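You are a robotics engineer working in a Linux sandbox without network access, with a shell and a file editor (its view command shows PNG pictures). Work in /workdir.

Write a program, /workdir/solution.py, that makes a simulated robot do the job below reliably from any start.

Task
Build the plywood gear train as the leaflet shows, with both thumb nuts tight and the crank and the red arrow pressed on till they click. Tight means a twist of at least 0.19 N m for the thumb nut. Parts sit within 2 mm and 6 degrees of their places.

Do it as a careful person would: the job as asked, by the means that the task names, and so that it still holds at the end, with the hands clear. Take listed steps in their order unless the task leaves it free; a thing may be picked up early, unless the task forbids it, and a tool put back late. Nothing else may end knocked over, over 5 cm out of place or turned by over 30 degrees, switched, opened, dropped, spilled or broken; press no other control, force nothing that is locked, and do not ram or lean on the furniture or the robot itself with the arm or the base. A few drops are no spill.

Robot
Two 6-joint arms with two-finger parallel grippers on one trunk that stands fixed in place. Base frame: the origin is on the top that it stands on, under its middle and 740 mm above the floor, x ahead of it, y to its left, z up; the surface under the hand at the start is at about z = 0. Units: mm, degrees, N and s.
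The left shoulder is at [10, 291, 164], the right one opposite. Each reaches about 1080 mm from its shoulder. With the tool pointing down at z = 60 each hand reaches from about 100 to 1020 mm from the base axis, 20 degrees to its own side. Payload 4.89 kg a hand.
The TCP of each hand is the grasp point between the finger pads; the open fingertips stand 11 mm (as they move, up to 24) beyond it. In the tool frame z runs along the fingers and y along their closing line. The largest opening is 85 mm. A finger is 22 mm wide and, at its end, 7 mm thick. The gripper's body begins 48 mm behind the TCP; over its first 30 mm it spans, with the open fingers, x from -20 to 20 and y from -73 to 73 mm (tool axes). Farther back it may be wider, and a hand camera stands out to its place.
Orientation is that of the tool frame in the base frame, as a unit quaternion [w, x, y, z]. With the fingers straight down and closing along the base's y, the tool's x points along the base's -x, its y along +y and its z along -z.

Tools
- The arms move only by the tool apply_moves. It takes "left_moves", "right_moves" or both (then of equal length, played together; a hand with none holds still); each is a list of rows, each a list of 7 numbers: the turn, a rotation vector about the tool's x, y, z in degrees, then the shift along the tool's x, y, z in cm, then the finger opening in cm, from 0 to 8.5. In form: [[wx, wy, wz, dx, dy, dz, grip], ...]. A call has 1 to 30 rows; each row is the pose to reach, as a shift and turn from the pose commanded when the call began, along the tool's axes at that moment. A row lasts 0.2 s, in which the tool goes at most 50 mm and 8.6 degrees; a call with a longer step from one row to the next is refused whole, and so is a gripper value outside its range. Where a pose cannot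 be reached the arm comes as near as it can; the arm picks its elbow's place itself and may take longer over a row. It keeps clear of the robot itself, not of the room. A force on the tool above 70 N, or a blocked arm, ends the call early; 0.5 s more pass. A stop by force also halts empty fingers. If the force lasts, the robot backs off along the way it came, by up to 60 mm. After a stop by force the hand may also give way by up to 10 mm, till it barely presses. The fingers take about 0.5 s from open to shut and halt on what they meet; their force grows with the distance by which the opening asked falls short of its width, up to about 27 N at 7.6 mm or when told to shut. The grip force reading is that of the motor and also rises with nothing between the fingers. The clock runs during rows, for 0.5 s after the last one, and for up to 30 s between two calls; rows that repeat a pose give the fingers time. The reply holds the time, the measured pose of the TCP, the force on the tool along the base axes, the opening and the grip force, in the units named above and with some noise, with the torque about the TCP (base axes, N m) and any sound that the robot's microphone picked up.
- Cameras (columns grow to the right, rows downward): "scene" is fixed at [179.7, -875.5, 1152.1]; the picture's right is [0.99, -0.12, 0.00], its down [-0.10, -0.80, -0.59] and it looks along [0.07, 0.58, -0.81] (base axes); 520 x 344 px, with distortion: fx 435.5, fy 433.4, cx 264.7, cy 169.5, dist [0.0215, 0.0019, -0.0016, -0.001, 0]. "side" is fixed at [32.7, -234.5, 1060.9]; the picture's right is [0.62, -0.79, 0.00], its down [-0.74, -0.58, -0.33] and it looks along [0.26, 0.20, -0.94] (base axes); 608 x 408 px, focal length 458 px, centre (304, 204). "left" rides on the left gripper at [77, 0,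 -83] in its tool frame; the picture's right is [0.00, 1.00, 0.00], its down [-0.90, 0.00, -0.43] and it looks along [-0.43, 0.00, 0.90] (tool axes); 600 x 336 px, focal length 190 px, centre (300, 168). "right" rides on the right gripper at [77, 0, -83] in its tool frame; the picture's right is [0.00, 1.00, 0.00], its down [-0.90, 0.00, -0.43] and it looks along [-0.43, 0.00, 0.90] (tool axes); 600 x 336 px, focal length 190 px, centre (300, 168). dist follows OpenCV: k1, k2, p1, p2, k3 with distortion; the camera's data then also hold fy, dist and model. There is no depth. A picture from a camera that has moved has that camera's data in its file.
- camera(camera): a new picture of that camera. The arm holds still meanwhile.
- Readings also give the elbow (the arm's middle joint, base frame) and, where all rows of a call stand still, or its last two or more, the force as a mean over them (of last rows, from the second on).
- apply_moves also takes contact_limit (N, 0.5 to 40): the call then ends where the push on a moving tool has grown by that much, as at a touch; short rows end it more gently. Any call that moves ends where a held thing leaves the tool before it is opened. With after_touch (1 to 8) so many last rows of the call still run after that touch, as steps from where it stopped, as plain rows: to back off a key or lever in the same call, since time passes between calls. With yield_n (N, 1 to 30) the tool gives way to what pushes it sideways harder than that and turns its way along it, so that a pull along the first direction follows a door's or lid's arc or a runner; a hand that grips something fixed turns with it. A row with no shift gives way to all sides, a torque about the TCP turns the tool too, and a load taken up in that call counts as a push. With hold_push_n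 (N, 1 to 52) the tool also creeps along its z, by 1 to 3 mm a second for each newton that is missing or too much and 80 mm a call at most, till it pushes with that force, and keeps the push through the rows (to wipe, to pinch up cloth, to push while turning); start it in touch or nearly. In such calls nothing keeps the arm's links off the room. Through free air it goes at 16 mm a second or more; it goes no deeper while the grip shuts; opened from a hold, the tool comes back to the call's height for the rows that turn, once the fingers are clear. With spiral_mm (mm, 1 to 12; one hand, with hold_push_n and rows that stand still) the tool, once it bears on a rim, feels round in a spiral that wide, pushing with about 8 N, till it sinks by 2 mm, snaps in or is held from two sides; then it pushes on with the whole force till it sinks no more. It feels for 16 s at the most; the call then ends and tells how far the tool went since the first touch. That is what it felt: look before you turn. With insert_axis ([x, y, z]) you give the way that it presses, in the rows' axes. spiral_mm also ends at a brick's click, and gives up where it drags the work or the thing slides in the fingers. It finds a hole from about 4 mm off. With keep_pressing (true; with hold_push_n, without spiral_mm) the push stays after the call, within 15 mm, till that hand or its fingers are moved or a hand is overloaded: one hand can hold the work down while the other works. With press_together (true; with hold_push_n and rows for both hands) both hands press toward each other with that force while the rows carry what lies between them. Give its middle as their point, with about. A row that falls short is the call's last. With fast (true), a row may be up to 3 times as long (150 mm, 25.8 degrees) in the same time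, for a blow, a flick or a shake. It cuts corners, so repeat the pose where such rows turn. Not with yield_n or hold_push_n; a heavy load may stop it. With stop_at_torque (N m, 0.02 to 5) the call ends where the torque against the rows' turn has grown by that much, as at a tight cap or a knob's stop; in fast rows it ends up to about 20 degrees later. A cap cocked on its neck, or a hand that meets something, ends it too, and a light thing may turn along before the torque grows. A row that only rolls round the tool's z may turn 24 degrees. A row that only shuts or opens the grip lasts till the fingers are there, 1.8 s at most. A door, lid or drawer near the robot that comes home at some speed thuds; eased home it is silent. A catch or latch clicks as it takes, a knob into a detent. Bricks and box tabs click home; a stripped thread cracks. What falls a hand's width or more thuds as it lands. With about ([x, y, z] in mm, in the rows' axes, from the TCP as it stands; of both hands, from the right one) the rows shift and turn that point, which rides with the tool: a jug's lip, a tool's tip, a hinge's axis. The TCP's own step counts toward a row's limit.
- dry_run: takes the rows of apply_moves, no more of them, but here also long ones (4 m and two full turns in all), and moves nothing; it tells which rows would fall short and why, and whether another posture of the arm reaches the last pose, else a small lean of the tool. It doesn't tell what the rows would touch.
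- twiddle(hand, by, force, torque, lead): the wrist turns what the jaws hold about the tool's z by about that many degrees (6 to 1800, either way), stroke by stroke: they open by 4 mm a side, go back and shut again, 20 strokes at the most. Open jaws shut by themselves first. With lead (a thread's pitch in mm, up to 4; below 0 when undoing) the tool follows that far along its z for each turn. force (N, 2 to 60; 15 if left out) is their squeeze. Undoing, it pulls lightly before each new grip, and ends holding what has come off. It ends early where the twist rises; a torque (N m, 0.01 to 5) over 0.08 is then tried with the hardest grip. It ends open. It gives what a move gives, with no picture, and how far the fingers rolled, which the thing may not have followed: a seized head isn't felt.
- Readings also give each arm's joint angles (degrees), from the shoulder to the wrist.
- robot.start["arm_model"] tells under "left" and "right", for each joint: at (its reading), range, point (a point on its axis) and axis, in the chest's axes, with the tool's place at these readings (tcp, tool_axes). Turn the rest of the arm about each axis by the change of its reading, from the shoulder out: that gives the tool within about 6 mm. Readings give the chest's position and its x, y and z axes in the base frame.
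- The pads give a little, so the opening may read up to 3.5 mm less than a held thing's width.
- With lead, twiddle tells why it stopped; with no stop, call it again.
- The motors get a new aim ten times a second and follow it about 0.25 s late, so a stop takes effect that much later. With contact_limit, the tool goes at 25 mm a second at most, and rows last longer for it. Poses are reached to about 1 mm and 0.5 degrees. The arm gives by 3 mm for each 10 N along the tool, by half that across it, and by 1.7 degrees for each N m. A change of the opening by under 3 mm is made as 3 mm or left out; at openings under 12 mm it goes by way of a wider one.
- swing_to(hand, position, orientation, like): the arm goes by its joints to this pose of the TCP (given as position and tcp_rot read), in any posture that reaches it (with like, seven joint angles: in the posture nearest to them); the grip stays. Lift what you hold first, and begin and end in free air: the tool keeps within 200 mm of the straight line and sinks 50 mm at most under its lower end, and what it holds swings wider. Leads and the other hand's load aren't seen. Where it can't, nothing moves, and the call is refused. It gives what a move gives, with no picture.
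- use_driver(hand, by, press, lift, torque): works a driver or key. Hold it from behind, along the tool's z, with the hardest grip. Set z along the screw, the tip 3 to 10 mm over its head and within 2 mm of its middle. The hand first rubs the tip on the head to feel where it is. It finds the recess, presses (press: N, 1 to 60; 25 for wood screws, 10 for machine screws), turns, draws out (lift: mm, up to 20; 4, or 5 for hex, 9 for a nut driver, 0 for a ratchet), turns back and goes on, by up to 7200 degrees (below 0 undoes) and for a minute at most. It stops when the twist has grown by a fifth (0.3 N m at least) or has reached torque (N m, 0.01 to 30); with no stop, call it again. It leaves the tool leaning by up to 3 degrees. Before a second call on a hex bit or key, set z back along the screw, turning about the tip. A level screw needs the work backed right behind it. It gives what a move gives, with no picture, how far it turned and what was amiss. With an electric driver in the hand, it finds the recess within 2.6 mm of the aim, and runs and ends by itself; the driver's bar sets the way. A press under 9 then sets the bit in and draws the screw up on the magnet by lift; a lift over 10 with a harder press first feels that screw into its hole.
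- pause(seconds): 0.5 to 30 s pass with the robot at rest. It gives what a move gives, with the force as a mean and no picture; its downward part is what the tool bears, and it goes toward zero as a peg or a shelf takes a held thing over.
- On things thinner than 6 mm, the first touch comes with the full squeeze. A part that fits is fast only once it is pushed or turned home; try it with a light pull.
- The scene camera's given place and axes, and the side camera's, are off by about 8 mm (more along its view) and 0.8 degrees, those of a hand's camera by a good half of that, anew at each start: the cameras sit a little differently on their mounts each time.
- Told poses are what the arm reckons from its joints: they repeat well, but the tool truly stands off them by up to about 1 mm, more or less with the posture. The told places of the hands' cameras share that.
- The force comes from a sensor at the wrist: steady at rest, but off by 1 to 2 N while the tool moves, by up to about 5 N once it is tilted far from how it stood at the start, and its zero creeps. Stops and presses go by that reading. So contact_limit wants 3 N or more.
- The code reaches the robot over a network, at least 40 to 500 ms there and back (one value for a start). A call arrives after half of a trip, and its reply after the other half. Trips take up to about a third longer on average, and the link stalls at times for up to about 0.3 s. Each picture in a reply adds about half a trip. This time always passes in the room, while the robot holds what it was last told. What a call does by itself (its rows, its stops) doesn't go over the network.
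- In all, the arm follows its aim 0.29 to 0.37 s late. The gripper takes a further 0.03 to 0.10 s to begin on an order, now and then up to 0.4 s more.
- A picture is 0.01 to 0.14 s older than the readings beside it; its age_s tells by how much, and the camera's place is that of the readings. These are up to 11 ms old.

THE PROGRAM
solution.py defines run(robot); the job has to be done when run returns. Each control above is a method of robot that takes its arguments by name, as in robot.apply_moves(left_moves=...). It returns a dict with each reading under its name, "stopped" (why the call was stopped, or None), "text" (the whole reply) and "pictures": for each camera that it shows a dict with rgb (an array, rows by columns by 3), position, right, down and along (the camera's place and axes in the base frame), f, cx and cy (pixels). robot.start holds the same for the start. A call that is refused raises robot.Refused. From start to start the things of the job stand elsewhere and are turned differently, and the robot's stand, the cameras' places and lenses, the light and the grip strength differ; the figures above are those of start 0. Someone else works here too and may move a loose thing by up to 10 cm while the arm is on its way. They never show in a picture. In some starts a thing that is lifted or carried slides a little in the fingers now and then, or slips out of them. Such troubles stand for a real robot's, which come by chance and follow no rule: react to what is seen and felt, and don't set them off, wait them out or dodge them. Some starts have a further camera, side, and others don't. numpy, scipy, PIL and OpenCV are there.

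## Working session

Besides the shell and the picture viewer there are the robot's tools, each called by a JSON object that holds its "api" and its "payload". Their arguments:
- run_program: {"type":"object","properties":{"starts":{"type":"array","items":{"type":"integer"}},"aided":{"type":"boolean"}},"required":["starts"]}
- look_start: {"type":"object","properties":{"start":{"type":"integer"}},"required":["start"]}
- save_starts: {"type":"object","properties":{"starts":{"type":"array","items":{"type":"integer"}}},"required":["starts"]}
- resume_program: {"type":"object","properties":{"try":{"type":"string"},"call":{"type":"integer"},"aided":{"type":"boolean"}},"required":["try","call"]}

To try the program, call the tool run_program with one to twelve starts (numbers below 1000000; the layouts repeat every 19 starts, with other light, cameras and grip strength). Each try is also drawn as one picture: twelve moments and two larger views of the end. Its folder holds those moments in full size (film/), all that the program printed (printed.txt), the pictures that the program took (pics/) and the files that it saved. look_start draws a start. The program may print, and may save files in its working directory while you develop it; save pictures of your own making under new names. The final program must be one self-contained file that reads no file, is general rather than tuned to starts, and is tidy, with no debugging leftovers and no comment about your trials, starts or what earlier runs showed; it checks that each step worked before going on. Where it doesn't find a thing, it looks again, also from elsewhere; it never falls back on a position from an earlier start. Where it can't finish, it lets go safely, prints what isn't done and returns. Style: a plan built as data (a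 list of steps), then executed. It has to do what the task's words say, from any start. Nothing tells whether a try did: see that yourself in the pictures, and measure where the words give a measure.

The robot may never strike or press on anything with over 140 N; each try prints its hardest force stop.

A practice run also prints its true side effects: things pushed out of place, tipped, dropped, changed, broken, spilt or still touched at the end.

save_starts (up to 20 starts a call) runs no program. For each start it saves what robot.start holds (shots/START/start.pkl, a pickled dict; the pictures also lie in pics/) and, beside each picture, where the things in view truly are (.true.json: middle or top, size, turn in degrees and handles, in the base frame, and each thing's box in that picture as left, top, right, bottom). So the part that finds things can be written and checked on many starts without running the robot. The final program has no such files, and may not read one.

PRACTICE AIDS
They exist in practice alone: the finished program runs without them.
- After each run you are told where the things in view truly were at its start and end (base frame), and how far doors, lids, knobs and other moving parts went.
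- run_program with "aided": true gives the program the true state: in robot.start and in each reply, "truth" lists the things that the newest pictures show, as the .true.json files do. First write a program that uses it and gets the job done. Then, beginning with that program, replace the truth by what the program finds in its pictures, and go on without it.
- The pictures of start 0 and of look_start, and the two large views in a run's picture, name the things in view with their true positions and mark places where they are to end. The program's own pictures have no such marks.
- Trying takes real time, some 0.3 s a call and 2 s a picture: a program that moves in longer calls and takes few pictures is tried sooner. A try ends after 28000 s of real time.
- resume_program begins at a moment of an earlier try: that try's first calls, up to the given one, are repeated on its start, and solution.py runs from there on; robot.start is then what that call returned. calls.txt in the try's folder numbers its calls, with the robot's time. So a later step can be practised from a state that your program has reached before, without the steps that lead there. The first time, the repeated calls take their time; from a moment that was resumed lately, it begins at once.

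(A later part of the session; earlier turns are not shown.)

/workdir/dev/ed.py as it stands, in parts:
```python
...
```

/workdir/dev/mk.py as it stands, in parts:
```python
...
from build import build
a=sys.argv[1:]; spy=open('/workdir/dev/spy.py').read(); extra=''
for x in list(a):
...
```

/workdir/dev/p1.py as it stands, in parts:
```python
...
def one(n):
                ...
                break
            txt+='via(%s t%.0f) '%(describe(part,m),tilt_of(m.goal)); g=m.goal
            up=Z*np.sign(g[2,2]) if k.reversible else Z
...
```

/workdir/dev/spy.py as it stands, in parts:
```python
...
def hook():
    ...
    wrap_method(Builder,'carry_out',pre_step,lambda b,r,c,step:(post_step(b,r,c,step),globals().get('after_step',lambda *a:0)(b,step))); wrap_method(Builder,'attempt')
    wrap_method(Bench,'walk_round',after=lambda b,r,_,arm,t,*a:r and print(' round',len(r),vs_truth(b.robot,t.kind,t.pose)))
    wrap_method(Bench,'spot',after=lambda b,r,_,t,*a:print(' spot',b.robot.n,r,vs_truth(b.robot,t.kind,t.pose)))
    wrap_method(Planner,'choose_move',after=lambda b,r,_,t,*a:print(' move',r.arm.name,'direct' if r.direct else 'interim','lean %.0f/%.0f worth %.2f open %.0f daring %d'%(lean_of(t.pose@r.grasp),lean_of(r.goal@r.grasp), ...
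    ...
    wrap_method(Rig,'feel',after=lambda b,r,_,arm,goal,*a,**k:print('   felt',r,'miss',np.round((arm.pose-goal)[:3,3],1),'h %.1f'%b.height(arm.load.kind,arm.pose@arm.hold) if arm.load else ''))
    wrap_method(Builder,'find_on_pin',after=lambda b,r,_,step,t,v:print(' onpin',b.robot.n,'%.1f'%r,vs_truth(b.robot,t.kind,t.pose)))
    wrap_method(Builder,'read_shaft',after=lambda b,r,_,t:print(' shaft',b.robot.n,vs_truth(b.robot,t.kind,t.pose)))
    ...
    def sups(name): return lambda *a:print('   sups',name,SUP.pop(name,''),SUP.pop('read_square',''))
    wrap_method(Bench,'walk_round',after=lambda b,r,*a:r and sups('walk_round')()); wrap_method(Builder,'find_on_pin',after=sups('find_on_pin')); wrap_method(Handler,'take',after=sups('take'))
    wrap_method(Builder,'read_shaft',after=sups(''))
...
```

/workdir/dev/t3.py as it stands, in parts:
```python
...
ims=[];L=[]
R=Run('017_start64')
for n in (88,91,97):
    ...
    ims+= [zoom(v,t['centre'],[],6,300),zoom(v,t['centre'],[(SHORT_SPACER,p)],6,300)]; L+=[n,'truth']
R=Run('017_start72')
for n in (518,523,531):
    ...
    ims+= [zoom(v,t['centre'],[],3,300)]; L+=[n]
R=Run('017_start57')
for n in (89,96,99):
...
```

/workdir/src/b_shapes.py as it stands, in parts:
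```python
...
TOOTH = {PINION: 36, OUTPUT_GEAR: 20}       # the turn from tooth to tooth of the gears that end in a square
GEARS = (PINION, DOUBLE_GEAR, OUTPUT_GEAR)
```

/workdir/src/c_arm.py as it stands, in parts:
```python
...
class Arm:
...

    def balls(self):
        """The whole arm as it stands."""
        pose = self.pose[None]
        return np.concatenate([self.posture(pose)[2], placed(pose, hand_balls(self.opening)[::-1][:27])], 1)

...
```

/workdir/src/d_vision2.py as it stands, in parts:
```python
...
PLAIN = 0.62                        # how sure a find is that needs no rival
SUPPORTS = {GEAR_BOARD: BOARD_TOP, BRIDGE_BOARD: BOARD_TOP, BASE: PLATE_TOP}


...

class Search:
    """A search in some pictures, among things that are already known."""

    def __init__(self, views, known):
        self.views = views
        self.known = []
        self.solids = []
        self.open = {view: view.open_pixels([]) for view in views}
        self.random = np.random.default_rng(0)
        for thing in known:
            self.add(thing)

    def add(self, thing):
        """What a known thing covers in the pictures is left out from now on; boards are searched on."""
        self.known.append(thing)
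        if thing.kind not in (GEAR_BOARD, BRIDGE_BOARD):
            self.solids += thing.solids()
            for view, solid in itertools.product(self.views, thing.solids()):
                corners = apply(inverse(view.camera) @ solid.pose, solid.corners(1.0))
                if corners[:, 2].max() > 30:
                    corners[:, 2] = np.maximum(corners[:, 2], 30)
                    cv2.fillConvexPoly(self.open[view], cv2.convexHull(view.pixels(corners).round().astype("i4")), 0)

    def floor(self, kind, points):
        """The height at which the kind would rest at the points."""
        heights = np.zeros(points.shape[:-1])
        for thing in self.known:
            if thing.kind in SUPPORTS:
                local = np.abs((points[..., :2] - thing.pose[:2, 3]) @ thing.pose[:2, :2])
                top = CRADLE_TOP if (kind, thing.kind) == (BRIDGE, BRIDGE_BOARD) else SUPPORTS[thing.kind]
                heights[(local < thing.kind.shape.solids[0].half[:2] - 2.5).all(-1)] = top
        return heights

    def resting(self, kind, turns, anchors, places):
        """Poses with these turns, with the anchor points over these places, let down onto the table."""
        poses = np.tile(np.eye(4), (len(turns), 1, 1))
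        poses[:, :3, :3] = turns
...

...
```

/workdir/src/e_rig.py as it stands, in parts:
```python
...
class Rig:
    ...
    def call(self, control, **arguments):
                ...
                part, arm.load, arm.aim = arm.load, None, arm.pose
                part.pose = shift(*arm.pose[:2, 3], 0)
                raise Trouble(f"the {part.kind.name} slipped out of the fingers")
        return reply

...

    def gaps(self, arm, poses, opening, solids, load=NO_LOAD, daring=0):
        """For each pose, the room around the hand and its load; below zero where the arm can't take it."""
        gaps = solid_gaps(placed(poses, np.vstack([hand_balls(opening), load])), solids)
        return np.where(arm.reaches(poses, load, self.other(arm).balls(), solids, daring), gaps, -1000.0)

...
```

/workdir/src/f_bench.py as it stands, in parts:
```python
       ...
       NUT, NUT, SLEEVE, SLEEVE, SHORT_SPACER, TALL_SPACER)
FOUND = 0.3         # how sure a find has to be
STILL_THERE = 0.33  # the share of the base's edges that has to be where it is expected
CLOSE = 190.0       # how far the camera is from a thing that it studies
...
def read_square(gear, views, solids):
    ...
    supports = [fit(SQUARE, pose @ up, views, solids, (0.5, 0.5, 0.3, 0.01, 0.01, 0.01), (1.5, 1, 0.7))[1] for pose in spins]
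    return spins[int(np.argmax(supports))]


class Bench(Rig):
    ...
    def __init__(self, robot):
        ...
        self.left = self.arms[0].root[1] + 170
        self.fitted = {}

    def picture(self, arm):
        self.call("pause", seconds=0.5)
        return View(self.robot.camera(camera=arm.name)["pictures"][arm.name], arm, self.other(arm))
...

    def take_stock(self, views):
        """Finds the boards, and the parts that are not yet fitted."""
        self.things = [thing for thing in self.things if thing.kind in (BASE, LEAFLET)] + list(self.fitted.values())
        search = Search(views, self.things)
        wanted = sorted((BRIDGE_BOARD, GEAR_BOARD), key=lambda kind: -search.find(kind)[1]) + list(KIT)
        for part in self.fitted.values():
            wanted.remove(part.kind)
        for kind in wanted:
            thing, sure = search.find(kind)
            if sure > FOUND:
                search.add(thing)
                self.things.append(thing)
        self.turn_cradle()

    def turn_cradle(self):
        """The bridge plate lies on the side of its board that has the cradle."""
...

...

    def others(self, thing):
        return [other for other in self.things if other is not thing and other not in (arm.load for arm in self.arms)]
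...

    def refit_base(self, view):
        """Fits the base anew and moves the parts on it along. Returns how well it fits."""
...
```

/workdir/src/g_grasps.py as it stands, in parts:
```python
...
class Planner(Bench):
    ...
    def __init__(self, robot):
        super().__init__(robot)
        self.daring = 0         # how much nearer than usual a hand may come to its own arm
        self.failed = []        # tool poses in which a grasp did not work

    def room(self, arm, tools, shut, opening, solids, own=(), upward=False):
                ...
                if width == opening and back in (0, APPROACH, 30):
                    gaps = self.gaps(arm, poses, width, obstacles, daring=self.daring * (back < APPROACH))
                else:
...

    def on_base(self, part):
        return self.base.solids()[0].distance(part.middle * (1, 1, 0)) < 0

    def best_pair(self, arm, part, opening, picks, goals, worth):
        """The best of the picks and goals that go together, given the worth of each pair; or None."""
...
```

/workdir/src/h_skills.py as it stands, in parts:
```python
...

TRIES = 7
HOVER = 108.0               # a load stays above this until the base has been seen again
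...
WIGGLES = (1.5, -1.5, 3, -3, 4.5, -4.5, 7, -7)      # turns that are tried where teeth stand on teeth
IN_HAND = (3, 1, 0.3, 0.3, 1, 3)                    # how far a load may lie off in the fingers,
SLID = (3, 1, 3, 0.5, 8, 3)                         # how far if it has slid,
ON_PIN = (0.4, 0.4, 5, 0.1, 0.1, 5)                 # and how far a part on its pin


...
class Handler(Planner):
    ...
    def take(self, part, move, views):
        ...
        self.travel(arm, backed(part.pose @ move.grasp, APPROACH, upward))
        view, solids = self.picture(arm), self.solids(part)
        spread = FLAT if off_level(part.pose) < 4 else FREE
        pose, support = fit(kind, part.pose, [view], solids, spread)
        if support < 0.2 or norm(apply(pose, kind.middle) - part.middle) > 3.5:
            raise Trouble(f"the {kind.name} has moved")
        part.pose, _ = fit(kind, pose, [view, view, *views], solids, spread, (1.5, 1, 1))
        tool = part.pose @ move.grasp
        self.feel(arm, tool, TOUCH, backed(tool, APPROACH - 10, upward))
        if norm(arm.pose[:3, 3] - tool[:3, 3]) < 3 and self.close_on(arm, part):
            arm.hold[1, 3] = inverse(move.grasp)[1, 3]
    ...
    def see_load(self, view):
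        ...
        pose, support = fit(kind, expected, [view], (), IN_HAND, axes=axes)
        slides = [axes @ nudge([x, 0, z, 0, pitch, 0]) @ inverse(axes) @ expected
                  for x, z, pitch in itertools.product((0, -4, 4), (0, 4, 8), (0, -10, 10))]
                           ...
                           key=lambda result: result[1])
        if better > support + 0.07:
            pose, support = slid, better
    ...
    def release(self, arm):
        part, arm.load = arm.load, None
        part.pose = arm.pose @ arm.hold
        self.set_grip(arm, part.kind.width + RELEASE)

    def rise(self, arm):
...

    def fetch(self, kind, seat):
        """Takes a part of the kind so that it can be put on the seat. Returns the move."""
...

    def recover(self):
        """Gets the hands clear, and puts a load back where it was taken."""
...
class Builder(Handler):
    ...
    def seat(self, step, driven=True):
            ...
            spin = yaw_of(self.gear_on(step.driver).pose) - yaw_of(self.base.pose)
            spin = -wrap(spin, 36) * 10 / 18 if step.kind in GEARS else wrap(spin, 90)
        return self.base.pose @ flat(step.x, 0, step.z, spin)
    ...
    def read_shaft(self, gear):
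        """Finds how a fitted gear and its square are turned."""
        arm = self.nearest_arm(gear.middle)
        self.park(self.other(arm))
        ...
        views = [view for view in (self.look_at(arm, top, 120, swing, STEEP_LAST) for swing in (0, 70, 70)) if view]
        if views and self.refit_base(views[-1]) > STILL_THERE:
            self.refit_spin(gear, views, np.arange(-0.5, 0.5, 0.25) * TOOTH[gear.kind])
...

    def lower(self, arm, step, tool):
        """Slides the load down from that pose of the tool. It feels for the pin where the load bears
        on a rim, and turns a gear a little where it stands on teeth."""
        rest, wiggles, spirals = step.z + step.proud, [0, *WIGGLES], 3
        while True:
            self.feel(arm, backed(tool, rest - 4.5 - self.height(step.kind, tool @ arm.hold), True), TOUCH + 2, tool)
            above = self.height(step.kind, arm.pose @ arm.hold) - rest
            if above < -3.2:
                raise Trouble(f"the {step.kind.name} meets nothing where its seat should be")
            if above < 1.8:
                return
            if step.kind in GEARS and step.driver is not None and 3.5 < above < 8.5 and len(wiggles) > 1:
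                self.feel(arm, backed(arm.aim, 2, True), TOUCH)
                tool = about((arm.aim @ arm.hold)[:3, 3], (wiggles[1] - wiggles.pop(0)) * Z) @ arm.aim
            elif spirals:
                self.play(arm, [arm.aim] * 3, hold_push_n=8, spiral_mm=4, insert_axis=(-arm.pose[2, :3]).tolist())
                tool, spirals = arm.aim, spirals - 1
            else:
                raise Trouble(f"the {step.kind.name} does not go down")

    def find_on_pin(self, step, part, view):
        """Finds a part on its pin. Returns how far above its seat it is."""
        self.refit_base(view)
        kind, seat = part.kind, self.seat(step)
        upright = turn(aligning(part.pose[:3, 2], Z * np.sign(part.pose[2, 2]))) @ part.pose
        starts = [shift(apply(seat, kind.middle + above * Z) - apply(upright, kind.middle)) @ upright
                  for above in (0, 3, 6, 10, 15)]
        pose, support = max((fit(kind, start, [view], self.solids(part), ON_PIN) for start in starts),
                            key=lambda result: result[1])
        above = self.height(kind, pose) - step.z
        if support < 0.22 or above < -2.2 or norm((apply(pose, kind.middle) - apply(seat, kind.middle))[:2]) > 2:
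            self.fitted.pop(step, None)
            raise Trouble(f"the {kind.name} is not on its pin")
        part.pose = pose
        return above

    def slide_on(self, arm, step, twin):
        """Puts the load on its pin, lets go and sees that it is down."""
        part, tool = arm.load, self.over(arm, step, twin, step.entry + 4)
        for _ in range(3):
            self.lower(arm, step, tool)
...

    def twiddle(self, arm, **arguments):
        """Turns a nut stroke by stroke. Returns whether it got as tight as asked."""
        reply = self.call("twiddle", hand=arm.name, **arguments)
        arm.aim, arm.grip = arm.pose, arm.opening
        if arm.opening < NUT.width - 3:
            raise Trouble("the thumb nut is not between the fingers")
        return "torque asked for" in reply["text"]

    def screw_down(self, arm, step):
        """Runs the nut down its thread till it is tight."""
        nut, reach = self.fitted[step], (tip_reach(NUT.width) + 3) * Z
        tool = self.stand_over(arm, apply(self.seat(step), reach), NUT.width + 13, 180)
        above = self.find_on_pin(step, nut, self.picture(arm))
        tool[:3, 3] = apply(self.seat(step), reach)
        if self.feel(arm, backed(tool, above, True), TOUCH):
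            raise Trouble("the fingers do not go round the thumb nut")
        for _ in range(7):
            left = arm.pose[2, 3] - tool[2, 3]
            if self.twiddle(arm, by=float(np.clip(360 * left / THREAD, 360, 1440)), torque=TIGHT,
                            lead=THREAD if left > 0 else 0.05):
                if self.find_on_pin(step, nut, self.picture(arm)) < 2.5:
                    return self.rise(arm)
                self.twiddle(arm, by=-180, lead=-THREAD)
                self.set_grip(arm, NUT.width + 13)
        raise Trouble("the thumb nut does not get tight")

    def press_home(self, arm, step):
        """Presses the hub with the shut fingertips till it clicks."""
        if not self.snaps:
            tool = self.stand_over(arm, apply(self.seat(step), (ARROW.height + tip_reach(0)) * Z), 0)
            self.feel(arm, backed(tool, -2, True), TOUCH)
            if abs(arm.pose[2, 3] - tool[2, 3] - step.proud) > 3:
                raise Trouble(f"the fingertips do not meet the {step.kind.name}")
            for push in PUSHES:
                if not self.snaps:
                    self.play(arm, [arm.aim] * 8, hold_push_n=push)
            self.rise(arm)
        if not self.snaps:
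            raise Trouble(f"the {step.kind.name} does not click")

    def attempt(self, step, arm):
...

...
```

View /workdir/v/a.png

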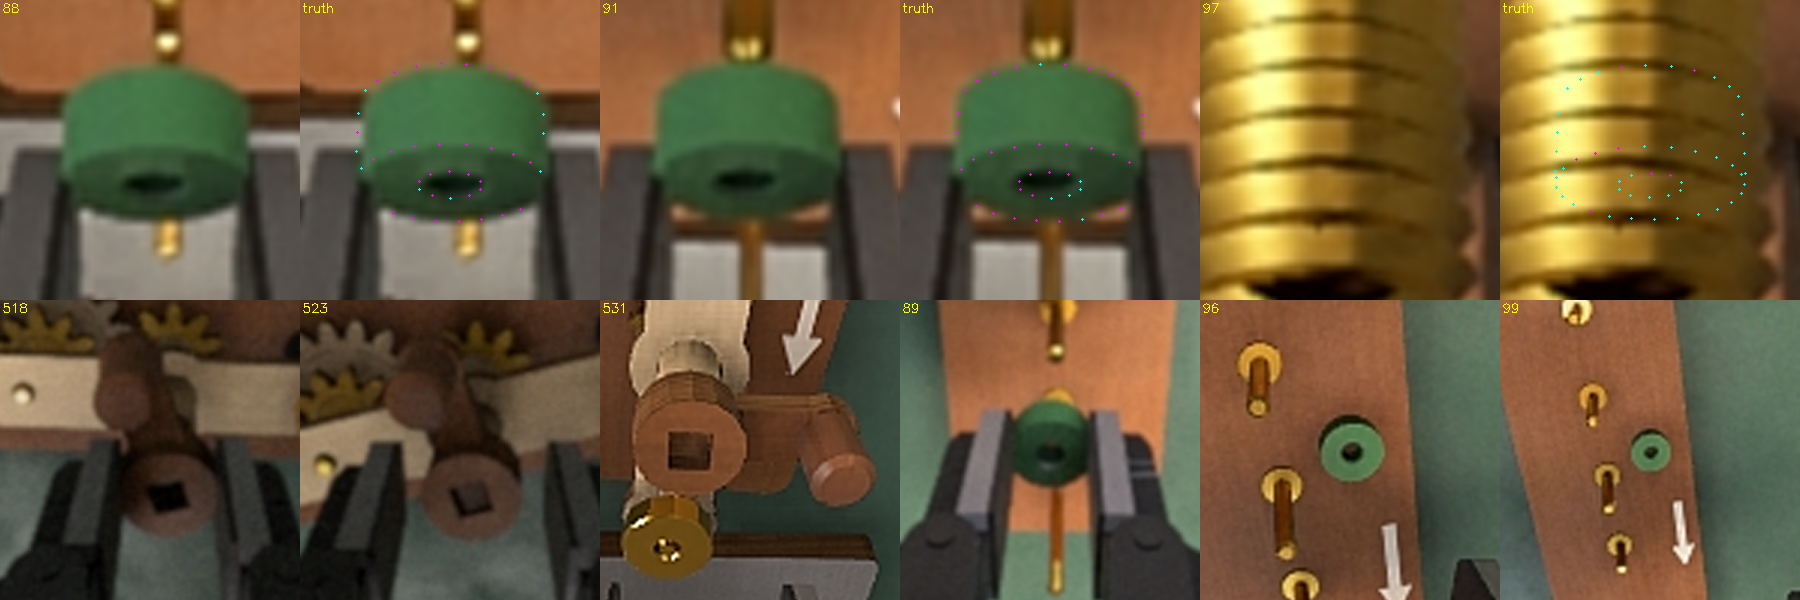

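```bash
cd /workdir && export OMP_NUM_THREADS=1 OPENBLAS_NUM_THREADS=1 && cat > dev/s3.py <<'E'
exec(open('/workdir/dev/s2.py').read().split("if __name__")[0])
def variant(v,k,h,ray_spread,margin,least):
    c=apply(h,k.middle); expected=v.tool@h
    axes=v.tool@shift(c)
    ray=c-v.arm.mount[:3,3]; rax=axes@turn(math.degrees(math.atan2(ray[0],ray[2]))*Y)
    pose,support=fit(k,expected,[v],(),IN_HAND,axes=axes)
    starts=[rax@nudge([x,0,0,0,p,0])@inverse(rax)@expected for x,p in itertools.product((0,-3.5,3.5),(0,-7,7))]
    slid,better=max((fit(k,s,[v],(),(5,1,ray_spread,.5,8,3),(3,2,1.5,1,1,1),rax) for s in starts),key=lambda r:r[1])
    return pose,support,slid,better,rax
rows=[]
for name,v,k,h,t,d,first in load_views('01[2-9]_*'):
    if not first: continue
    out=dict(name=name,k=k.name,d=d,dt=wrap(t['tilt']-tilt_of(v.tool@h),180))
    c=apply(h,k.middle); Rm=v.tool[:3,:3]
    for sp in(1.5,3):
        pose,support,slid,better,rax=variant(v,k,h,sp,0,0)
        f=lambda p:np.r_[apply(inverse(v.tool)@p,k.middle)-c,turn_of(inverse(v.tool)@p@inverse(h))]
        out['A']=f(pose); out['sa']=support; out['B',sp]=f(slid); out['sb',sp]=better; out['ray']=Rm.T@rax[:3,2]
    rows.append(out)
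pickle.dump(rows,open('/tmp/s3.pkl','wb'))
E
time python dev/s3.py; cat > dev/s4.py <<'E'
import pickle,numpy as np
np.set_printoptions(precision=1,suppress=True,linewidth=200)
rows=pickle.load(open('/tmp/s3.pkl','rb')); n=np.linalg.norm
print(len(rows))
for r in rows:
    B=r['B',3]
    if n(r['d'])>1.7 or n(B[:3])>1.8 or abs(B[4])>3 or abs(r['dt'])>2.5:
        print(r['name'],r['k'][:9],'true',r['d'][[0,2]],'%.0f'%r['dt'],'A',r['A'][[0,2,4]],'%.2f'%r['sa'],'B1.5',r['B',1.5][[0,2,4]],'%.2f'%r['sb',1.5],'B3',B[[0,2,4]],'%.2f'%r['sb',3])
E
python dev/s4.py
```

```text
Traceback (most recent call last):
  File "/workdir/dev/s3.py", line 1, in <module>
    exec(open('/workdir/dev/s2.py').read().split("if __name__")[0])
    ~~~~^^^^^^^^^^^^^^^^^^^^^^^^^^^^^^^^^^^^^^^^^^^^^^^^^^^^^^^^^^^
  File "<string>", line 2
    exec(open('/workdir/dev/s1.py').read().split("
                                                 ^
SyntaxError: unterminated string literal (detected at line 2)

real	0m0.030s
user	0m0.019s
sys	0m0.008s
Traceback (most recent call last):
  File "/workdir/dev/s4.py", line 3, in <module>
    rows=pickle.load(open('/tmp/s3.pkl','rb')); n=np.linalg.norm
                     ~~~~^^^^^^^^^^^^^^^^^^^^
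FileNotFoundError: [Errno 2] No such file or directory: '/tmp/s3.pkl'
```

```bash
cd /workdir && export OMP_NUM_THREADS=1 OPENBLAS_NUM_THREADS=1 && sed -i '1s/.*/exec(open("\/workdir\/dev\/s2.py").read().rsplit("if __name__",1)[0])/' dev/s3.py && time python dev/s3.py; python dev/s4.py
```

```text
156
12_start21 88 tall spac true [ 1.8 -0.1] -0 A [ 2.7  0.  -0.2] 0.47 B1.5 [ 2.1  0.9 -1.6] 0.52 B3 [ 2.3  0.7 -1.8] 0.52
12_start21 144 crank true [-1.6  1.2] 6 A [0.3 0.  0.4] 0.29 B1.5 [0.4 1.2 7.5] 0.44 B3 [-0.6  2.3  6.8] 0.46
14_start56 266 pillar sl true [-1.1 -0.5] -0 A [-0.1  0.  -0.4] 0.42 B1.5 [-0.2  0.2 -0.7] 0.45 B3 [-0.4  0.4 -0.8] 0.45
17_start57 89 short spa true [-0.7  2.4] 2 A [2.2 0.  0.1] 0.34 B1.5 [1.6 1.9 5.1] 0.40 B3 [0.8 3.  4.5] 0.43
17_start62 109 tall spac true [ 0.7 -0. ] 3 A [-0.6 -0.   0.5] 0.32 B1.5 [-0.2 -0.2  4.2] 0.47 B3 [ 0.2 -1.   3.7] 0.47
17_start64 88 short spa true [ 3.8 -2.5] 0 A [ 2.4 -0.  -0.1] 0.52 B1.5 [ 1.8  0.8 -0.7] 0.51 B3 [ 2.4 -0.  -0.6] 0.52
17_start66 254 pillar sl true [ 2.8 -2.2] 0 A [ 1.  -0.   0.1] 0.46 B1.5 [ 1.2 -0.2  0.2] 0.50 B3 [ 2.1 -1.7 -0.5] 0.57
17_start66 305 thumb nut true [-0.3 -0.5] -0 A [ 0.7  0.1 -0.2] 0.48 B1.5 [-0.1  1.2 -1.5] 0.52 B3 [-0.8  2.4  2.6] 0.53
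17_start66 330 thumb nut true [-0.4  1.7] 2 A [ 1.   0.1 -0.4] 0.57 B1.5 [ 0.3  0.8 -1.7] 0.61 B3 [ 0.1  1.2 -1.6] 0.61
17_start66 377 thumb nut true [ 0.3 -0.3] 3 A [ 0.3 -0.  -0.5] 0.54 B1.5 [ 0.1  0.1 -2.6] 0.57 B3 [ 0.1  0.1 -2.6] 0.57
17_start66 417 thumb nut true [ 1.1 -0.4] -0 A [ 0.9 -0.  -0.1] 0.44 B1.5 [ 0.8  0.1 -3.5] 0.48 B3 [ 1.  -0.2 -3.2] 0.49
17_start70 410 thumb nut true [-0.  -0.5] -0 A [0.3 0.  0.2] 0.36 B1.5 [ 0.5 -0.2  3.9] 0.40 B3 [ 0.8 -0.7  4.4] 0.40
17_start72 138 drive pin true [0.2 0.4] 1 A [ 1.3  0.  -0.1] 0.33 B1.5 [ 0.9  0.8 -9.5] 0.48 B3 [  0.5   2.  -10.4] 0.48
17_start72 164 drive pin true [-0.4 -1.1] -2 A [-0.9 -0.   0.3] 0.50 B1.5 [-1.7 -1.9 -4.1] 0.52 B3 [-1.1 -2.8 -3.3] 0.56
17_start72 332 bridge pl true [-0.7  3.8] -0 A [ 0.   0.2 -1.8] 0.32 B1.5 [0.2 3.6 0.1] 0.52 B3 [-0.4  4.1  0.3] 0.53
17_start72 362 thumb nut true [0.2 0.9] -0 A [ 0.6 -0.  -0.5] 0.40 B1.5 [ 0.   0.7 -2.5] 0.44 B3 [-0.4  1.1 -3.4] 0.45
17_start72 428 thumb nut true [-0.4 -0.9] 4 A [-0.  -0.  -0.1] 0.26 B1.5 [-0.  -0.4  4. ] 0.36 B3 [ 1.6 -2.5 -4.7] 0.35
17_start72 475 arrow true [1.2 0.3] 5 A [-0.4  0.   0.5] 0.32 B1.5 [0.3 0.6 5.9] 0.47 B3 [-0.7  1.6  4.7] 0.48
17_start74 93 short spa true [-3.1 -0.6] -0 A [-0.7  0.   0. ] 0.18 B1.5 [-2.4 -1.7 -0.7] 0.56 B3 [-2.6 -1.5 -0.7] 0.56
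17_start74 341 thumb nut true [ 0.4 -0.5] -0 A [ 0.1  0.1 -0.2] 0.46 B1.5 [-0.6  0.8 -2.5] 0.51 B3 [-1.3  2.   0.5] 0.53
real	0m18.372s
user	0m18.150s
sys	0m0.188s
```

```bash
cd /workdir && export OMP_NUM_THREADS=1 OPENBLAS_NUM_THREADS=1 && cp -r src src_017 && grep -l 'by=-180' runs/*/log.txt; cat > dev/e1.py <<'E'
from ed import *
# --- Search: things that others may lie on
sub('d_vision2.py','''SUPPORTS = {GEAR_BOARD: BOARD_TOP, BRIDGE_BOARD: BOARD_TOP, BASE: PLATE_TOP}
''','''BOARDS = (BRIDGE_BOARD, GEAR_BOARD)
''')
between('d_vision2.py','class Search:','    def resting(','''class Search:
    """A search in some pictures among known things. It covers the table, the boards and the things beneath."""

    def __init__(self, views, known, beneath=()):
        self.views = views
        self.beneath = beneath
        self.solids, self.floors = [], []
        self.open = {view: view.open_pixels([]) for view in views}
        self.random = np.random.default_rng(0)
        for thing in known:
            self.add(thing)

    def add(self, thing):
        """What a known thing covers in the pictures is left out from now on, unless it is searched on."""
        solids, searched = thing.solids(), thing.kind in BOARDS or thing in self.beneath
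        floors = solids[:1] if thing.kind in (BASE, *BOARDS) else solids if searched else []
        self.floors += [(thing.kind, solid) for solid in floors]
        if thing.kind not in BOARDS:
            self.solids += solids
            for view, solid in itertools.product(self.views, solids[len(floors) if searched else 0:]):
                corners = apply(inverse(view.camera) @ solid.pose, solid.corners(1.0))
                if corners[:, 2].max() > 30:
                    corners[:, 2] = np.maximum(corners[:, 2], 30)
                    cv2.fillConvexPoly(self.open[view], cv2.convexHull(view.pixels(corners).round().astype("i4")), 0)

    def floor(self, kind, points):
        """The height at which the kind would rest at the points."""
        heights = np.zeros(points.shape[:-1])
        for owner, solid in self.floors:
            local = np.abs((points[..., :2] - solid.pose[:2, 3]) @ solid.pose[:2, :2])
            beyond = np.linalg.norm(local, axis=-1) - solid.half[0] if solid.round else (local - solid.half[:2]).max(-1)
            top = CRADLE_TOP if (kind, owner) == (BRIDGE, BRIDGE_BOARD) else solid.pose[2, 3] + solid.half[2]
            heights = np.maximum(heights, top * (beyond < -2.5))
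        return heights

''')
E
cd dev && python e1.py && cd .. && grep -n 'SUPPORTS\|\.known' src/*.py; cat > dev/u1.py <<'E'
# how sure true and false finds are
exec(open('/workdir/dev/rv.py').read())
import multiprocessing as mp
def one(name):
    R=Run(name); out=[]
    for n,m in R.meta.items():
        if m['tag'][-2:]!=['study','look_at']: continue
        v=R.view(n); b=v.b
        target=apply(v.camera,unit((0,-.2,1))*205)
        t=min((t for t in b.things if t.kind in KIT and t not in b.fitted.values()),key=lambda t:norm(t.middle-target))
        T=[u for u in v.truth if u['name']==t.kind.name]
        if not T: continue
        u=min(T,key=lambda u:norm(t.middle-u['centre']))
        if norm(t.middle-u['centre'])>8: continue
        S=Search([v],b.others(t)); p,s=S.polish(t.kind,t.pose,[v])
        out.append((t.kind.name,s,u['tilt'] not in(0,180)))
    return out
if __name__=='__main__':
    D={}
    for o in mp.Pool(2).imap(one,[d.split('/')[3] for d in sorted(glob.glob('/workdir/runs/01[47]_*/spy.pkl'))]):
        for k,s,t in o: D.setdefault(k,[]).append('%.0f%s'%(100*s,'t'*t))
    for k,v in D.items(): print(k,' '.join(sorted(v)))
E
time python dev/u1.py
```

```text
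short spacer 0 0 0 0 62 71 73 77 79 83 83 85 86 88 88 88 97
tall spacer 85 86 86 86 87 88 89 90 90 90 90 90 95
drive pinion 55t 56t 57t 57t 57t 58t 60 62 62t 63 63t 64t 64t 65t 67 68t 69 70 72t 73 73t 82t 85t 88t
double gear 101 103 103 104 104 104 106 107 108 108 108 108 109 112 88 88 98 99t
output gear 50 58 61 66 68 69 71 71t
pillar sleeve 101 101 102 22 22 25 26 3 32 72 72 72 73 74 74 74 74 75 76 76 76 77 77 77 77 77 77 78 78 78 81 82 82 82 83 83 84 84 84 85 85 85 86 87 87 90 91 93 94 94
bridge plate 102 106 107 108 108 86
thumb nut 30t 34t 44t 62t 64 65t 68 70 71 71 73 74 79 81 84 84 85 86
arrow 73 75 76 76 78 80
crank 0t 59 60 64 72 78
real	0m7.659s
user	0m13.364s
sys	0m0.701s
```

```bash
cd /workdir && export OMP_NUM_THREADS=1 OPENBLAS_NUM_THREADS=1 && cat > dev/u2.py <<'E'
# false finds on the base, and the true ones of 57
exec(open('/workdir/dev/rv.py').read())
import multiprocessing as mp
def one(a):
    name,ns=a; R=Run(name); V=[R.view(n) for n in ns]; b=V[-1].b; out=name+str(ns)+' fitted %d\n'%len(b.fitted)
    known=[t for t in b.things if t.kind is BASE or t.kind not in KIT or t in b.fitted.values() or not b.base.solids()[0].distance(t.middle*(1,1,0))<0]
    for mode in(1,2):
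        if mode==2 and not b.fitted: continue
        t0=time.process_time()
        for k in dict.fromkeys(KIT):
            beneath=[b.base]+([t for t in b.fitted.values() if t.kind is not k] if mode==2 else [])
            f,s=Search(V,known,beneath).find(k,around(b.base.middle,150))
            out+=' %s %.2f'%(k.name[:8],s)+('(%s t%.0f)'%(apply(inverse(b.base.pose),f.middle).round().astype(int).tolist(),tilt_of(f.pose)) if s>.3 else '')
        out+=' %.0fs\n'%(time.process_time()-t0)
    return out
if __name__=='__main__':
    R=Run('017_start72'); scan=[n for n in R.meta if 550<n<634]
    J=[('017_start57',[96]),('017_start57',[99,102,105]),('017_start72',[528,531,534]),('017_start72',[537]),('017_start72',scan),('017_start64',[105,108,111])]
    for o in mp.Pool(2).imap(one,J): print(o)
E
time python dev/u2.py
```

```text
017_start57[96] fitted 0
 bridge p 0.00 output g 0.00 double g 0.03 drive pi 0.00 arrow 0.00 crank 0.37([-34, -31, 34] t102) thumb nu 0.33([-30, -151, 23] t126) pillar s 0.01 short sp 0.96([-9, -25, 25] t0) tall spa 0.07 6s

017_start57[99, 102, 105] fitted 0
 bridge p 0.24 output g 0.00 double g 0.00 drive pi 0.02 arrow 0.00 crank 0.27 thumb nu 0.15 pillar s 0.00 short sp 0.80([-10, -24, 24] t180) tall spa 0.07 15s

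017_start72[528, 531, 534] fitted 12
 bridge p 0.00 output g 0.00 double g 0.00 drive pi 0.00 arrow 0.00 crank 0.29 thumb nu 0.00 pillar s 0.00 short sp 0.00 tall spa 0.01 7s
 bridge p 0.00 output g 0.00 double g 0.11 drive pi 0.25 arrow 0.00 crank 0.21 thumb nu 0.42([26, -17, 58] t103) pillar s 0.00 short sp 0.00 tall spa 0.17 25s

017_start72[537] fitted 12
 bridge p 0.01 output g 0.00 double g 0.00 drive pi 0.00 arrow 0.01 crank 0.39([-42, -31, 37] t100) thumb nu 0.00 pillar s 0.00 short sp 0.00 tall spa 0.11 4s
 bridge p 0.05 output g 0.00 double g 0.16 drive pi 0.33([5, -4, 79] t91) arrow 0.01 crank 0.35([2, -23, 58] t87) thumb nu 0.29 pillar s 0.00 short sp 0.00 tall spa 0.12 18s

017_start72[553, 556, 559, 562, 565, 568, 571, 574, 577, 581, 584, 587, 590, 593, 596, 600, 603, 606, 609, 612, 615, 619, 622, 625, 628, 631] fitted 12
 bridge p 0.00 output g 0.00 double g 0.00 drive pi 0.00 arrow 0.00 crank 0.29 thumb nu 0.00 pillar s 0.00 short sp 0.00 tall spa 0.02 20s
 bridge p 0.07 output g 0.00 double g 0.14 drive pi 0.21 arrow 0.00 crank 0.23 thumb nu 0.10 pillar s 0.00 short sp 0.00 tall spa 0.25 36s

017_start64[105, 108, 111] fitted 0
 bridge p 0.09 output g 0.00 double g 0.00 drive pi 0.00 arrow 0.00 crank 0.24 thumb nu 0.17 pillar s 0.00 short sp 0.30([21, 1, 25] t0) tall spa 0.07 14s

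real	1m33.959s
user	2m25.030s
sys	0m1.566s
```

```bash
cd /workdir && cat > dev/e2.py <<'E'
from ed import *
# --- the other arm is parked while a hand takes or places
sub('c_arm.py','''    def balls(self):
        """The whole arm as it stands."""
        pose = self.pose[None]
''','''    def balls(self, parked=False):
        """The whole arm as it stands, or as it does when it is parked."""
        pose = (self.home if parked else self.pose)[None]
''')
sub('e_rig.py','''load=NO_LOAD, daring=0):''','''load=NO_LOAD, daring=0, parked=False):''')
sub('e_rig.py','''        return np.where(arm.reaches(poses, load, self.other(arm).balls(), solids, daring), gaps, -1000.0)''',
'''        return np.where(arm.reaches(poses, load, self.other(arm).balls(parked), solids, daring), gaps, -1000.0)''')
sub('g_grasps.py','''daring=self.daring * (back < APPROACH))''','''daring=self.daring * (back < APPROACH), parked=True)''')
sub('g_grasps.py','''        self.daring = 0         # how much nearer than usual a hand may come to its own arm
        self.failed = []        # tool poses in which a grasp did not work
''','''        self.daring = 0     # how much nearer than usual a hand may come to its own arm
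''')
sub('g_grasps.py','''    def on_base(self, part):
        return self.base.solids()[0].distance(part.middle * (1, 1, 0)) < 0

''','')
sub('e_rig.py','''                part.pose = shift(*arm.pose[:2, 3], 0)
''','''                part.pose = arm.pose @ arm.hold
                part.pose[2, 3] -= part.middle[2] - PLATE_TOP
''')
# --- bench
sub('f_bench.py','''FOUND = 0.3         # how sure a find has to be
''','''FOUND = 0.3         # how sure a find has to be,
LIKELY = 0.5        # and how sure to need no second look
''')
sub('f_bench.py','''    return spins[int(np.argmax(supports))]''','''    return spins[int(np.argmax(supports))] if max(supports) > 0.12 else gear.pose''')
sub('f_bench.py','''        self.fitted = {}
''','''        self.fitted = {}
        self.failed = []    # tool poses in which a grasp did not work
        self.ranges = itertools.cycle((250, 330, 200))
''')
between('f_bench.py','    def take_stock(','    def turn_cradle(','''    def take_stock(self, views):
        """Finds the boards, and the parts that are not yet fitted."""
        self.things = [thing for thing in self.things if thing.kind not in KIT] + list(self.fitted.values())
        search = Search(views, self.things)
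        boards = sorted((kind for kind in BOARDS if not self.loose(kind)), key=lambda kind: -search.find(kind)[1])
        for kind in (*boards, *KIT):
            thing, sure = search.find(kind) if self.missing(kind) else (None, 0)
            if sure > FOUND:
                search.add(thing)
                self.things.append(thing)
        self.turn_cradle()

''')
between('f_bench.py','    def others(','    def refit_base(','''    def missing(self, kind):
        return sum(thing.kind is kind for thing in self.things) < (*BOARDS, *KIT).count(kind)

    def others(self, thing):
        return [other for other in self.things if other is not thing and other not in (arm.load for arm in self.arms)]

    def on_base(self, part):
        return self.base.solids()[0].distance(part.middle * (1, 1, 0)) < 0

    def spot(self, thing, views, reach):
        """Looks for the thing in the pictures, that far round its place: on the table, else on the base, else on
        what is built there. Returns how sure the find is; among the base's many edges it counts for less."""
        built = [part for part in self.fitted.values() if part.kind is not thing.kind]
        best, surest = thing.pose, 0.0
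        for beneath in ([], [self.base], [self.base, *built])[:2 + bool(built)]:
            search, doubt = Search(views, self.others(thing), beneath), 0.12 * bool(beneath)
            pose, sure = search.polish(thing.kind, thing.pose, views)
            if sure < PLAIN:
                found, surer = search.find(thing.kind, around(thing.middle, reach))
                if surer > sure + 0.03:
                    pose, sure = found.pose, surer
            if sure - doubt > surest:
                best, surest = pose, sure - doubt
            if surest > LIKELY:
                break
        if surest > FOUND:
            thing.pose = best
        return surest

    def nearest_arm(self, place):
        return self.arms[bool(place[1] < 0)]

    def look_round(self, arm, target, distance=120):
        """Close pictures of the target from three sides."""
        self.park(self.other(arm))
        views = [self.look_at(arm, target, distance, swing, STEEP_LAST) for swing in (0, 70, 70)]
        return [view for view in views if view]

    def study(self, thing):
        """Looks closely at a loose thing, and all round if it is gone. Returns the pictures that show it."""
        views, swings = [], [120, 120, 0]
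        distance, swing = CLOSE, 0
        for _ in range(7):
            before = thing.middle
            arm = self.nearest_arm(before)
            self.park(self.other(arm))
            view = self.look_at(arm, before, distance + thing.kind.radius / 2, swing)
            views += [view] if view else []
            sure = self.spot(thing, views, 140) if view else 0
            if sure > FOUND and distance == CLOSE and norm(thing.middle - before) < 30:
                views = self.walk_round(arm, thing, view, sure)
                if views:
                    return views
                break
            if sure < FOUND and not swings:
                break
            distance, swing = (CLOSE, 0) if sure > FOUND else (300, swings.pop())
        self.things.remove(thing)
        raise Trouble(f"the {thing.kind.name} is no longer where it was")

    def walk_round(self, arm, thing, first, sure):
        """Looks from other sides too where a find is in doubt, lies askew, or has a square or a collar to be read.
        Returns the pictures; none if they tell against the find."""
        kind = thing.kind
        plain = sure > LIKELY and off_level(thing.pose) < 4 and not self.on_base(thing) and not self.failed
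        if plain and kind not in (*TOOTH, NUT):
            return [first]
        target = apply(thing.pose, (kind.height - 8) * Z) if kind in TOOTH and plain else thing.middle
        views = [first, *self.look_round(arm, target, max(120, 1.6 * kind.radius))]
        if not plain and self.spot(thing, views, 40) < 0.8 * FOUND:
            return []
        solids, level = self.solids(thing), off_level(thing.pose) < 4 and not self.on_base(thing)
        starts = [thing.pose, thing.pose @ about(kind.middle, 180 * X)][:1 + (kind is NUT)]
        fits = [fit(kind, start, views, solids, FLAT if level else FREE, (2, 1.5, 1, 1)) for start in starts]
        thing.pose, _ = max(fits, key=lambda result: result[1])
        if kind in TOOTH:
            thing.pose = read_square(thing, views, solids)
        return views

    def hunt(self, kind):
        """The loose things of the kind; where one is missing, the whole table and the base are searched again."""
        if self.missing(kind):
            distance = next(self.ranges)
            views = [view for arm in self.arms for view in self.scan(arm, distance)]
            views += self.circle_base(self.nearest_arm(self.base.middle), distance - 30)
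            self.take_stock(views)
            stray = Thing(kind, self.base.pose)
            if self.missing(kind) and self.spot(stray, views, 180) > FOUND:
                self.things.append(stray)
        if not self.loose(kind):
            raise Trouble(f"no {kind.name} is to be seen")
        return self.loose(kind)

''')
# --- skills
sub('h_skills.py','TRIES = 7','TRIES = 8')
sub('h_skills.py','''IN_HAND = (3, 1, 0.3, 0.3, 1, 3)                    # how far a load may lie off in the fingers,
SLID = (3, 1, 3, 0.5, 8, 3)                         # how far if it has slid,
ON_PIN = (0.4, 0.4, 5, 0.1, 0.1, 5)                 # and how far a part on its pin
''','''IN_HAND = (3, 1, 0.3, 0.3, 1, 3)                    # how far a load may lie off in the fingers,
SLID = (5, 1, 2, 0.5, 8, 3)                         # how far if it has slid (with z along the camera's ray),
ON_PIN = (0.4, 0.4, 5, 0.5, 0.5, 5)                 # and how far a part on its pin
''')
between('h_skills.py','        view, solids = self.picture(arm), self.solids(part)','        tool = part.pose @ move.grasp','''        view, solids = self.picture(arm), self.solids(part)
        pose, support = fit(kind, part.pose, [view], solids, FLAT)
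        if support > 0.2 and norm(apply(pose, kind.middle) - part.middle) < 3.5:
            spread = FLAT if off_level(part.pose) < 4 else FREE
            part.pose, _ = fit(kind, pose, [view, view, *views], solids, spread, (1.5, 1, 1))
        elif len(self.failed) < 2:
            self.failed.append(part.pose @ move.grasp)
            raise Trouble(f"the {kind.name} seems to have moved")
''')
between('h_skills.py','        slides = [axes','        if better >','''        axes = axes @ turn(aligning(Z, (apply(arm.hold, kind.middle) - arm.mount[:3, 3]) * (1, 0, 1)))
        slides = [axes @ nudge([across, 0, 0, 0, pitch, 0]) @ inverse(axes) @ expected
                  for across, pitch in itertools.product((0, -3.5, 3.5, -7, 7), (0, -8, 8))]
        slid, better = max((fit(kind, start, [view], (), SLID, (3, 2, 1.5, 1, 1, 1), axes) for start in slides),
                           key=lambda result: result[1])
''')
between('h_skills.py','    def fetch(','    def recover(','')
between('h_skills.py','''        arm = self.nearest_arm(gear.middle)''','''        if views and self.refit_base''','''        views = self.look_round(self.nearest_arm(gear.middle), apply(gear.pose, (gear.kind.height - 8) * Z))
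''')
between('h_skills.py','    def lower(','    def twiddle(','''    def lower(self, arm, step, tool):
        """Slides the load down from that pose of the tool. It feels for the pin where the load bears
        on a rim, and turns a gear a little where it stands on teeth."""
        rest, wiggles, spirals = step.z + step.proud, [0, *WIGGLES], 3
        while True:
            self.feel(arm, backed(tool, rest - 6 - self.height(step.kind, tool @ arm.hold), True), TOUCH + 2, tool)
            above = self.height(step.kind, arm.pose @ arm.hold) - rest
            if above < 1.8:
                return
            if step.kind in GEARS and step.driver is not None and 3.5 < above < 8.5 and len(wiggles) > 1:
                self.feel(arm, backed(arm.aim, 2, True), TOUCH)
                tool = about((arm.aim @ arm.hold)[:3, 3], (wiggles[1] - wiggles.pop(0)) * Z) @ arm.aim
            elif spirals:
                self.play(arm, [arm.aim] * 3, hold_push_n=8, spiral_mm=4, insert_axis=(-arm.pose[2, :3]).tolist())
                tool, spirals = arm.aim, spirals - 1
            elif above < min(6, step.entry - rest - 4):
                return
            else:
                raise Trouble(f"the {step.kind.name} does not go down")

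    def straighten(self, arm, step, twin):
        """Turns the load on its pin to lie as the leaflet shows. The gear that drives it turns along."""
        pose, gear = arm.aim @ arm.hold, self.gear_on(step.driver)
        spin = wrap(yaw_of(self.seat(step, False) @ twin) - yaw_of(pose))
        self.feel(arm, about(pose[:3, 3], spin * Z) @ backed(arm.aim, 0.3, True), TOUCH)
        gear.pose = gear.pose @ turn(spin * (-RATIO if step.kind in GEARS else 1) * Z)

    def find_on_pin(self, step, part, views):
        """Finds a part on its pin. Returns how far above its seat it is, or None if it is not seen there."""
        if not views:
            return None
        self.refit_base(views[-1])
        kind, seat = part.kind, self.seat(step)
        upright = turn(aligning(part.pose[:3, 2], Z * np.sign(part.pose[2, 2]))) @ part.pose
        starts = [shift(apply(seat, kind.middle + above * Z) - apply(upright, kind.middle)) @ upright
                  for above in np.arange(0, min(step.entry - step.z, 26), 3.2)]
        pose, support = max((fit(kind, start, views, self.solids(part), ON_PIN) for start in starts),
                            key=lambda result: result[1])
        above = self.height(kind, pose) - step.z
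        if support < 0.24 or above < -2.2 or norm((apply(pose, kind.middle) - apply(seat, kind.middle))[:2]) > 2:
            return None
        part.pose = pose
        return above

    def look_at_pin(self, step):
        target = apply(self.seat(step), step.kind.middle)
        return self.look_round(self.nearest_arm(target), target, max(130, 1.6 * step.kind.radius))

    def slide_on(self, arm, step, twin):
        """Puts the load on its pin, lets go and sees that it is down; if need be, from all sides."""
        part = arm.load
        self.lower(arm, step, self.over(arm, step, twin, step.entry + 4))
        if step.driver is not None and step.kind is not ARROW:
            self.straighten(arm, step, twin)
        self.release(arm)
        above = self.find_on_pin(step, part, [self.picture(arm)])
        self.rise(arm)
        if above is None or above > step.proud + 2.5:
            above = self.find_on_pin(step, part, self.look_at_pin(step))
        if above is None or above > step.proud + 2.5:
            raise Trouble(f"the {step.kind.name} is not down on its seat")
        self.fitted[step] = part

    def locate(self, step):
        """The part for the step and pictures that show it. It may have been left or have fallen on its pin."""
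        seat = self.seat(step)
        part = min(self.hunt(step.kind), key=lambda thing: norm(thing.middle - seat[:3, 3]))
        if norm((part.pose - seat)[:2, 3]) < 8:
            views = self.look_at_pin(step)
            if self.find_on_pin(step, part, views) is not None:
                return part, views
        return part, self.study(part)

    def put_on(self, step):
        """Brings a part to its seat, by way of the table where one grasp won't do. Returns the arm that did."""
        for _ in range(5):
            part, views = self.locate(step)
            seat = self.seat(step)
            move = self.choose_move(part, seat)
            self.take(part, move, views)
            if move.direct:
                twin = inverse(seat) @ move.goal
                self.bring_over(move.arm, step, twin)
                self.snaps = 0
                self.slide_on(move.arm, step, twin)
                return move.arm
            self.set_down(move.arm, move.goal)
        raise Trouble(f"the {step.kind.name} can't be taken the right way")

    def stand_over(self, first, place, opening, sweep=0):
        """Brings a hand upright above the place, with room to roll by that sweep; the first one if it can.
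        Returns the arm and its tool's pose at the place."""
        for arm in (first, self.other(first)):
            self.park(self.other(arm))
            for swing in sorted(range(-180, 180, 15), key=abs):
                tool = pointing_down(place, arm.facing + swing)
                rolled = tool @ np.array([turn(roll * Z) for roll in range(0, sweep + 1, 15)])
                if self.gaps(arm, rolled, opening, self.solids(*self.fitted.values())).min() > 8:
                    self.set_grip(arm, opening)
                    if self.go(arm, backed(tool, 45, True)):
                        return arm, tool
        raise Trouble("neither hand has room over the base")

''')
between('h_skills.py','    def twiddle(','    def carry_out(','''    def twiddle(self, arm, **arguments):
        """Turns a nut stroke by stroke. Returns whether it got as tight as asked."""
        reply = self.call("twiddle", hand=arm.name, **arguments)
        arm.aim, arm.grip = arm.pose, arm.opening
        return "torque asked for" in reply["text"]

    def screw_down(self, arm, step):
        """Runs the nut down its thread till it is tight. One that jams on the way is turned back a little."""
        nut, reach = self.fitted[step], (tip_reach(NUT.width) + 3) * Z
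        arm, tool = self.stand_over(arm, apply(self.seat(step), reach), NUT.width + 13, 180)
        self.find_on_pin(step, nut, [self.picture(arm)])
        tool[:3, 3] = apply(self.seat(step), reach)
        if self.feel(arm, backed(tool, self.height(NUT, nut.pose) - step.z, True), TOUCH):
            raise Trouble("the fingers do not go round the thumb nut")
        for _ in range(7):
            left = arm.pose[2, 3] - tool[2, 3]
            tight = self.twiddle(arm, by=float(np.clip(360 * left / THREAD, 360, 1440)), torque=TIGHT,
                                 lead=THREAD if left > 0 else 0.05)
            if arm.opening < NUT.width - 3:
                del self.fitted[step]
                raise Trouble("the thumb nut is not between the fingers")
            if tight:
                seen = self.find_on_pin(step, nut, [self.picture(arm)])
                if (arm.pose[2, 3] - tool[2, 3] if seen is None else seen) < 2.5:
                    return self.rise(arm)
                self.twiddle(arm, by=-180, lead=-THREAD)
                self.set_grip(arm, NUT.width + 13)
        raise Trouble("the thumb nut does not get tight")

    def press_home(self, arm, step):
        """Presses the hub with the shut fingertips till it clicks."""
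        if not self.snaps:
            arm, tool = self.stand_over(arm, apply(self.seat(step), (ARROW.height + tip_reach(0)) * Z), 0)
            self.feel(arm, backed(tool, -2, True), TOUCH)
            if not self.snaps and abs(arm.pose[2, 3] - tool[2, 3] - step.proud) > 3:
                del self.fitted[step]
                raise Trouble(f"the fingertips do not meet the {step.kind.name} where it should be")
            for push in PUSHES:
                if not self.snaps:
                    self.play(arm, [arm.aim] * 8, hold_push_n=push)
            self.rise(arm)
        if not self.snaps:
            raise Trouble(f"the {step.kind.name} does not click")

    def attempt(self, step, arm):
        if step not in self.fitted:
            if step.fasten is Builder.press_home:
                self.read_shaft(self.gear_on(step.driver))
            arm = self.put_on(step)
        if step.fasten:
            step.fasten(self, arm, step)

''')
sub('h_skills.py','-wrap(spin, 36) * 10 / 18','-wrap(spin, 36) / RATIO')
sub('b_shapes.py','''GEARS = (PINION, DOUBLE_GEAR, OUTPUT_GEAR)''','''GEARS = (PINION, DOUBLE_GEAR, OUTPUT_GEAR)
RATIO = 18 / 10''')
# spy
sub('dev/spy.py',"print(' onpin',b.robot.n,'%.1f'%r,","print(' onpin',b.robot.n,r if r is None else '%.1f'%r,")
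sub('dev/spy.py',"print(' spot',b.robot.n,r,","print(' spot',b.robot.n,'%.2f'%r,")
sub('dev/spy.py',"after=lambda b,r,_,arm,t,*a:r and print(' round'","after=lambda b,r,_,arm,t,*a:len(r)!=1 and print(' round'")
sub('dev/spy.py',"after=lambda b,r,*a:r and sups('walk_round')()","after=lambda b,r,*a:len(r)>1 and sups('walk_round')()")
E
cd dev && python e2.py && cd .. && python dev/build.py && python -c "import solution" && python -m pyflakes solution.py 2>&1 | head; grep -n "def rise" -A4 src/h_skills.py
```

```text
python3.13: No module named pyflakes
93:    def rise(self, arm):
94-        """Draws the hand straight up, also from a push."""
95-        self.follow(arm, straight(arm.aim, backed(arm.aim, APPROACH, True)), 25)
96-
97-    def set_down(self, arm, goal):
```

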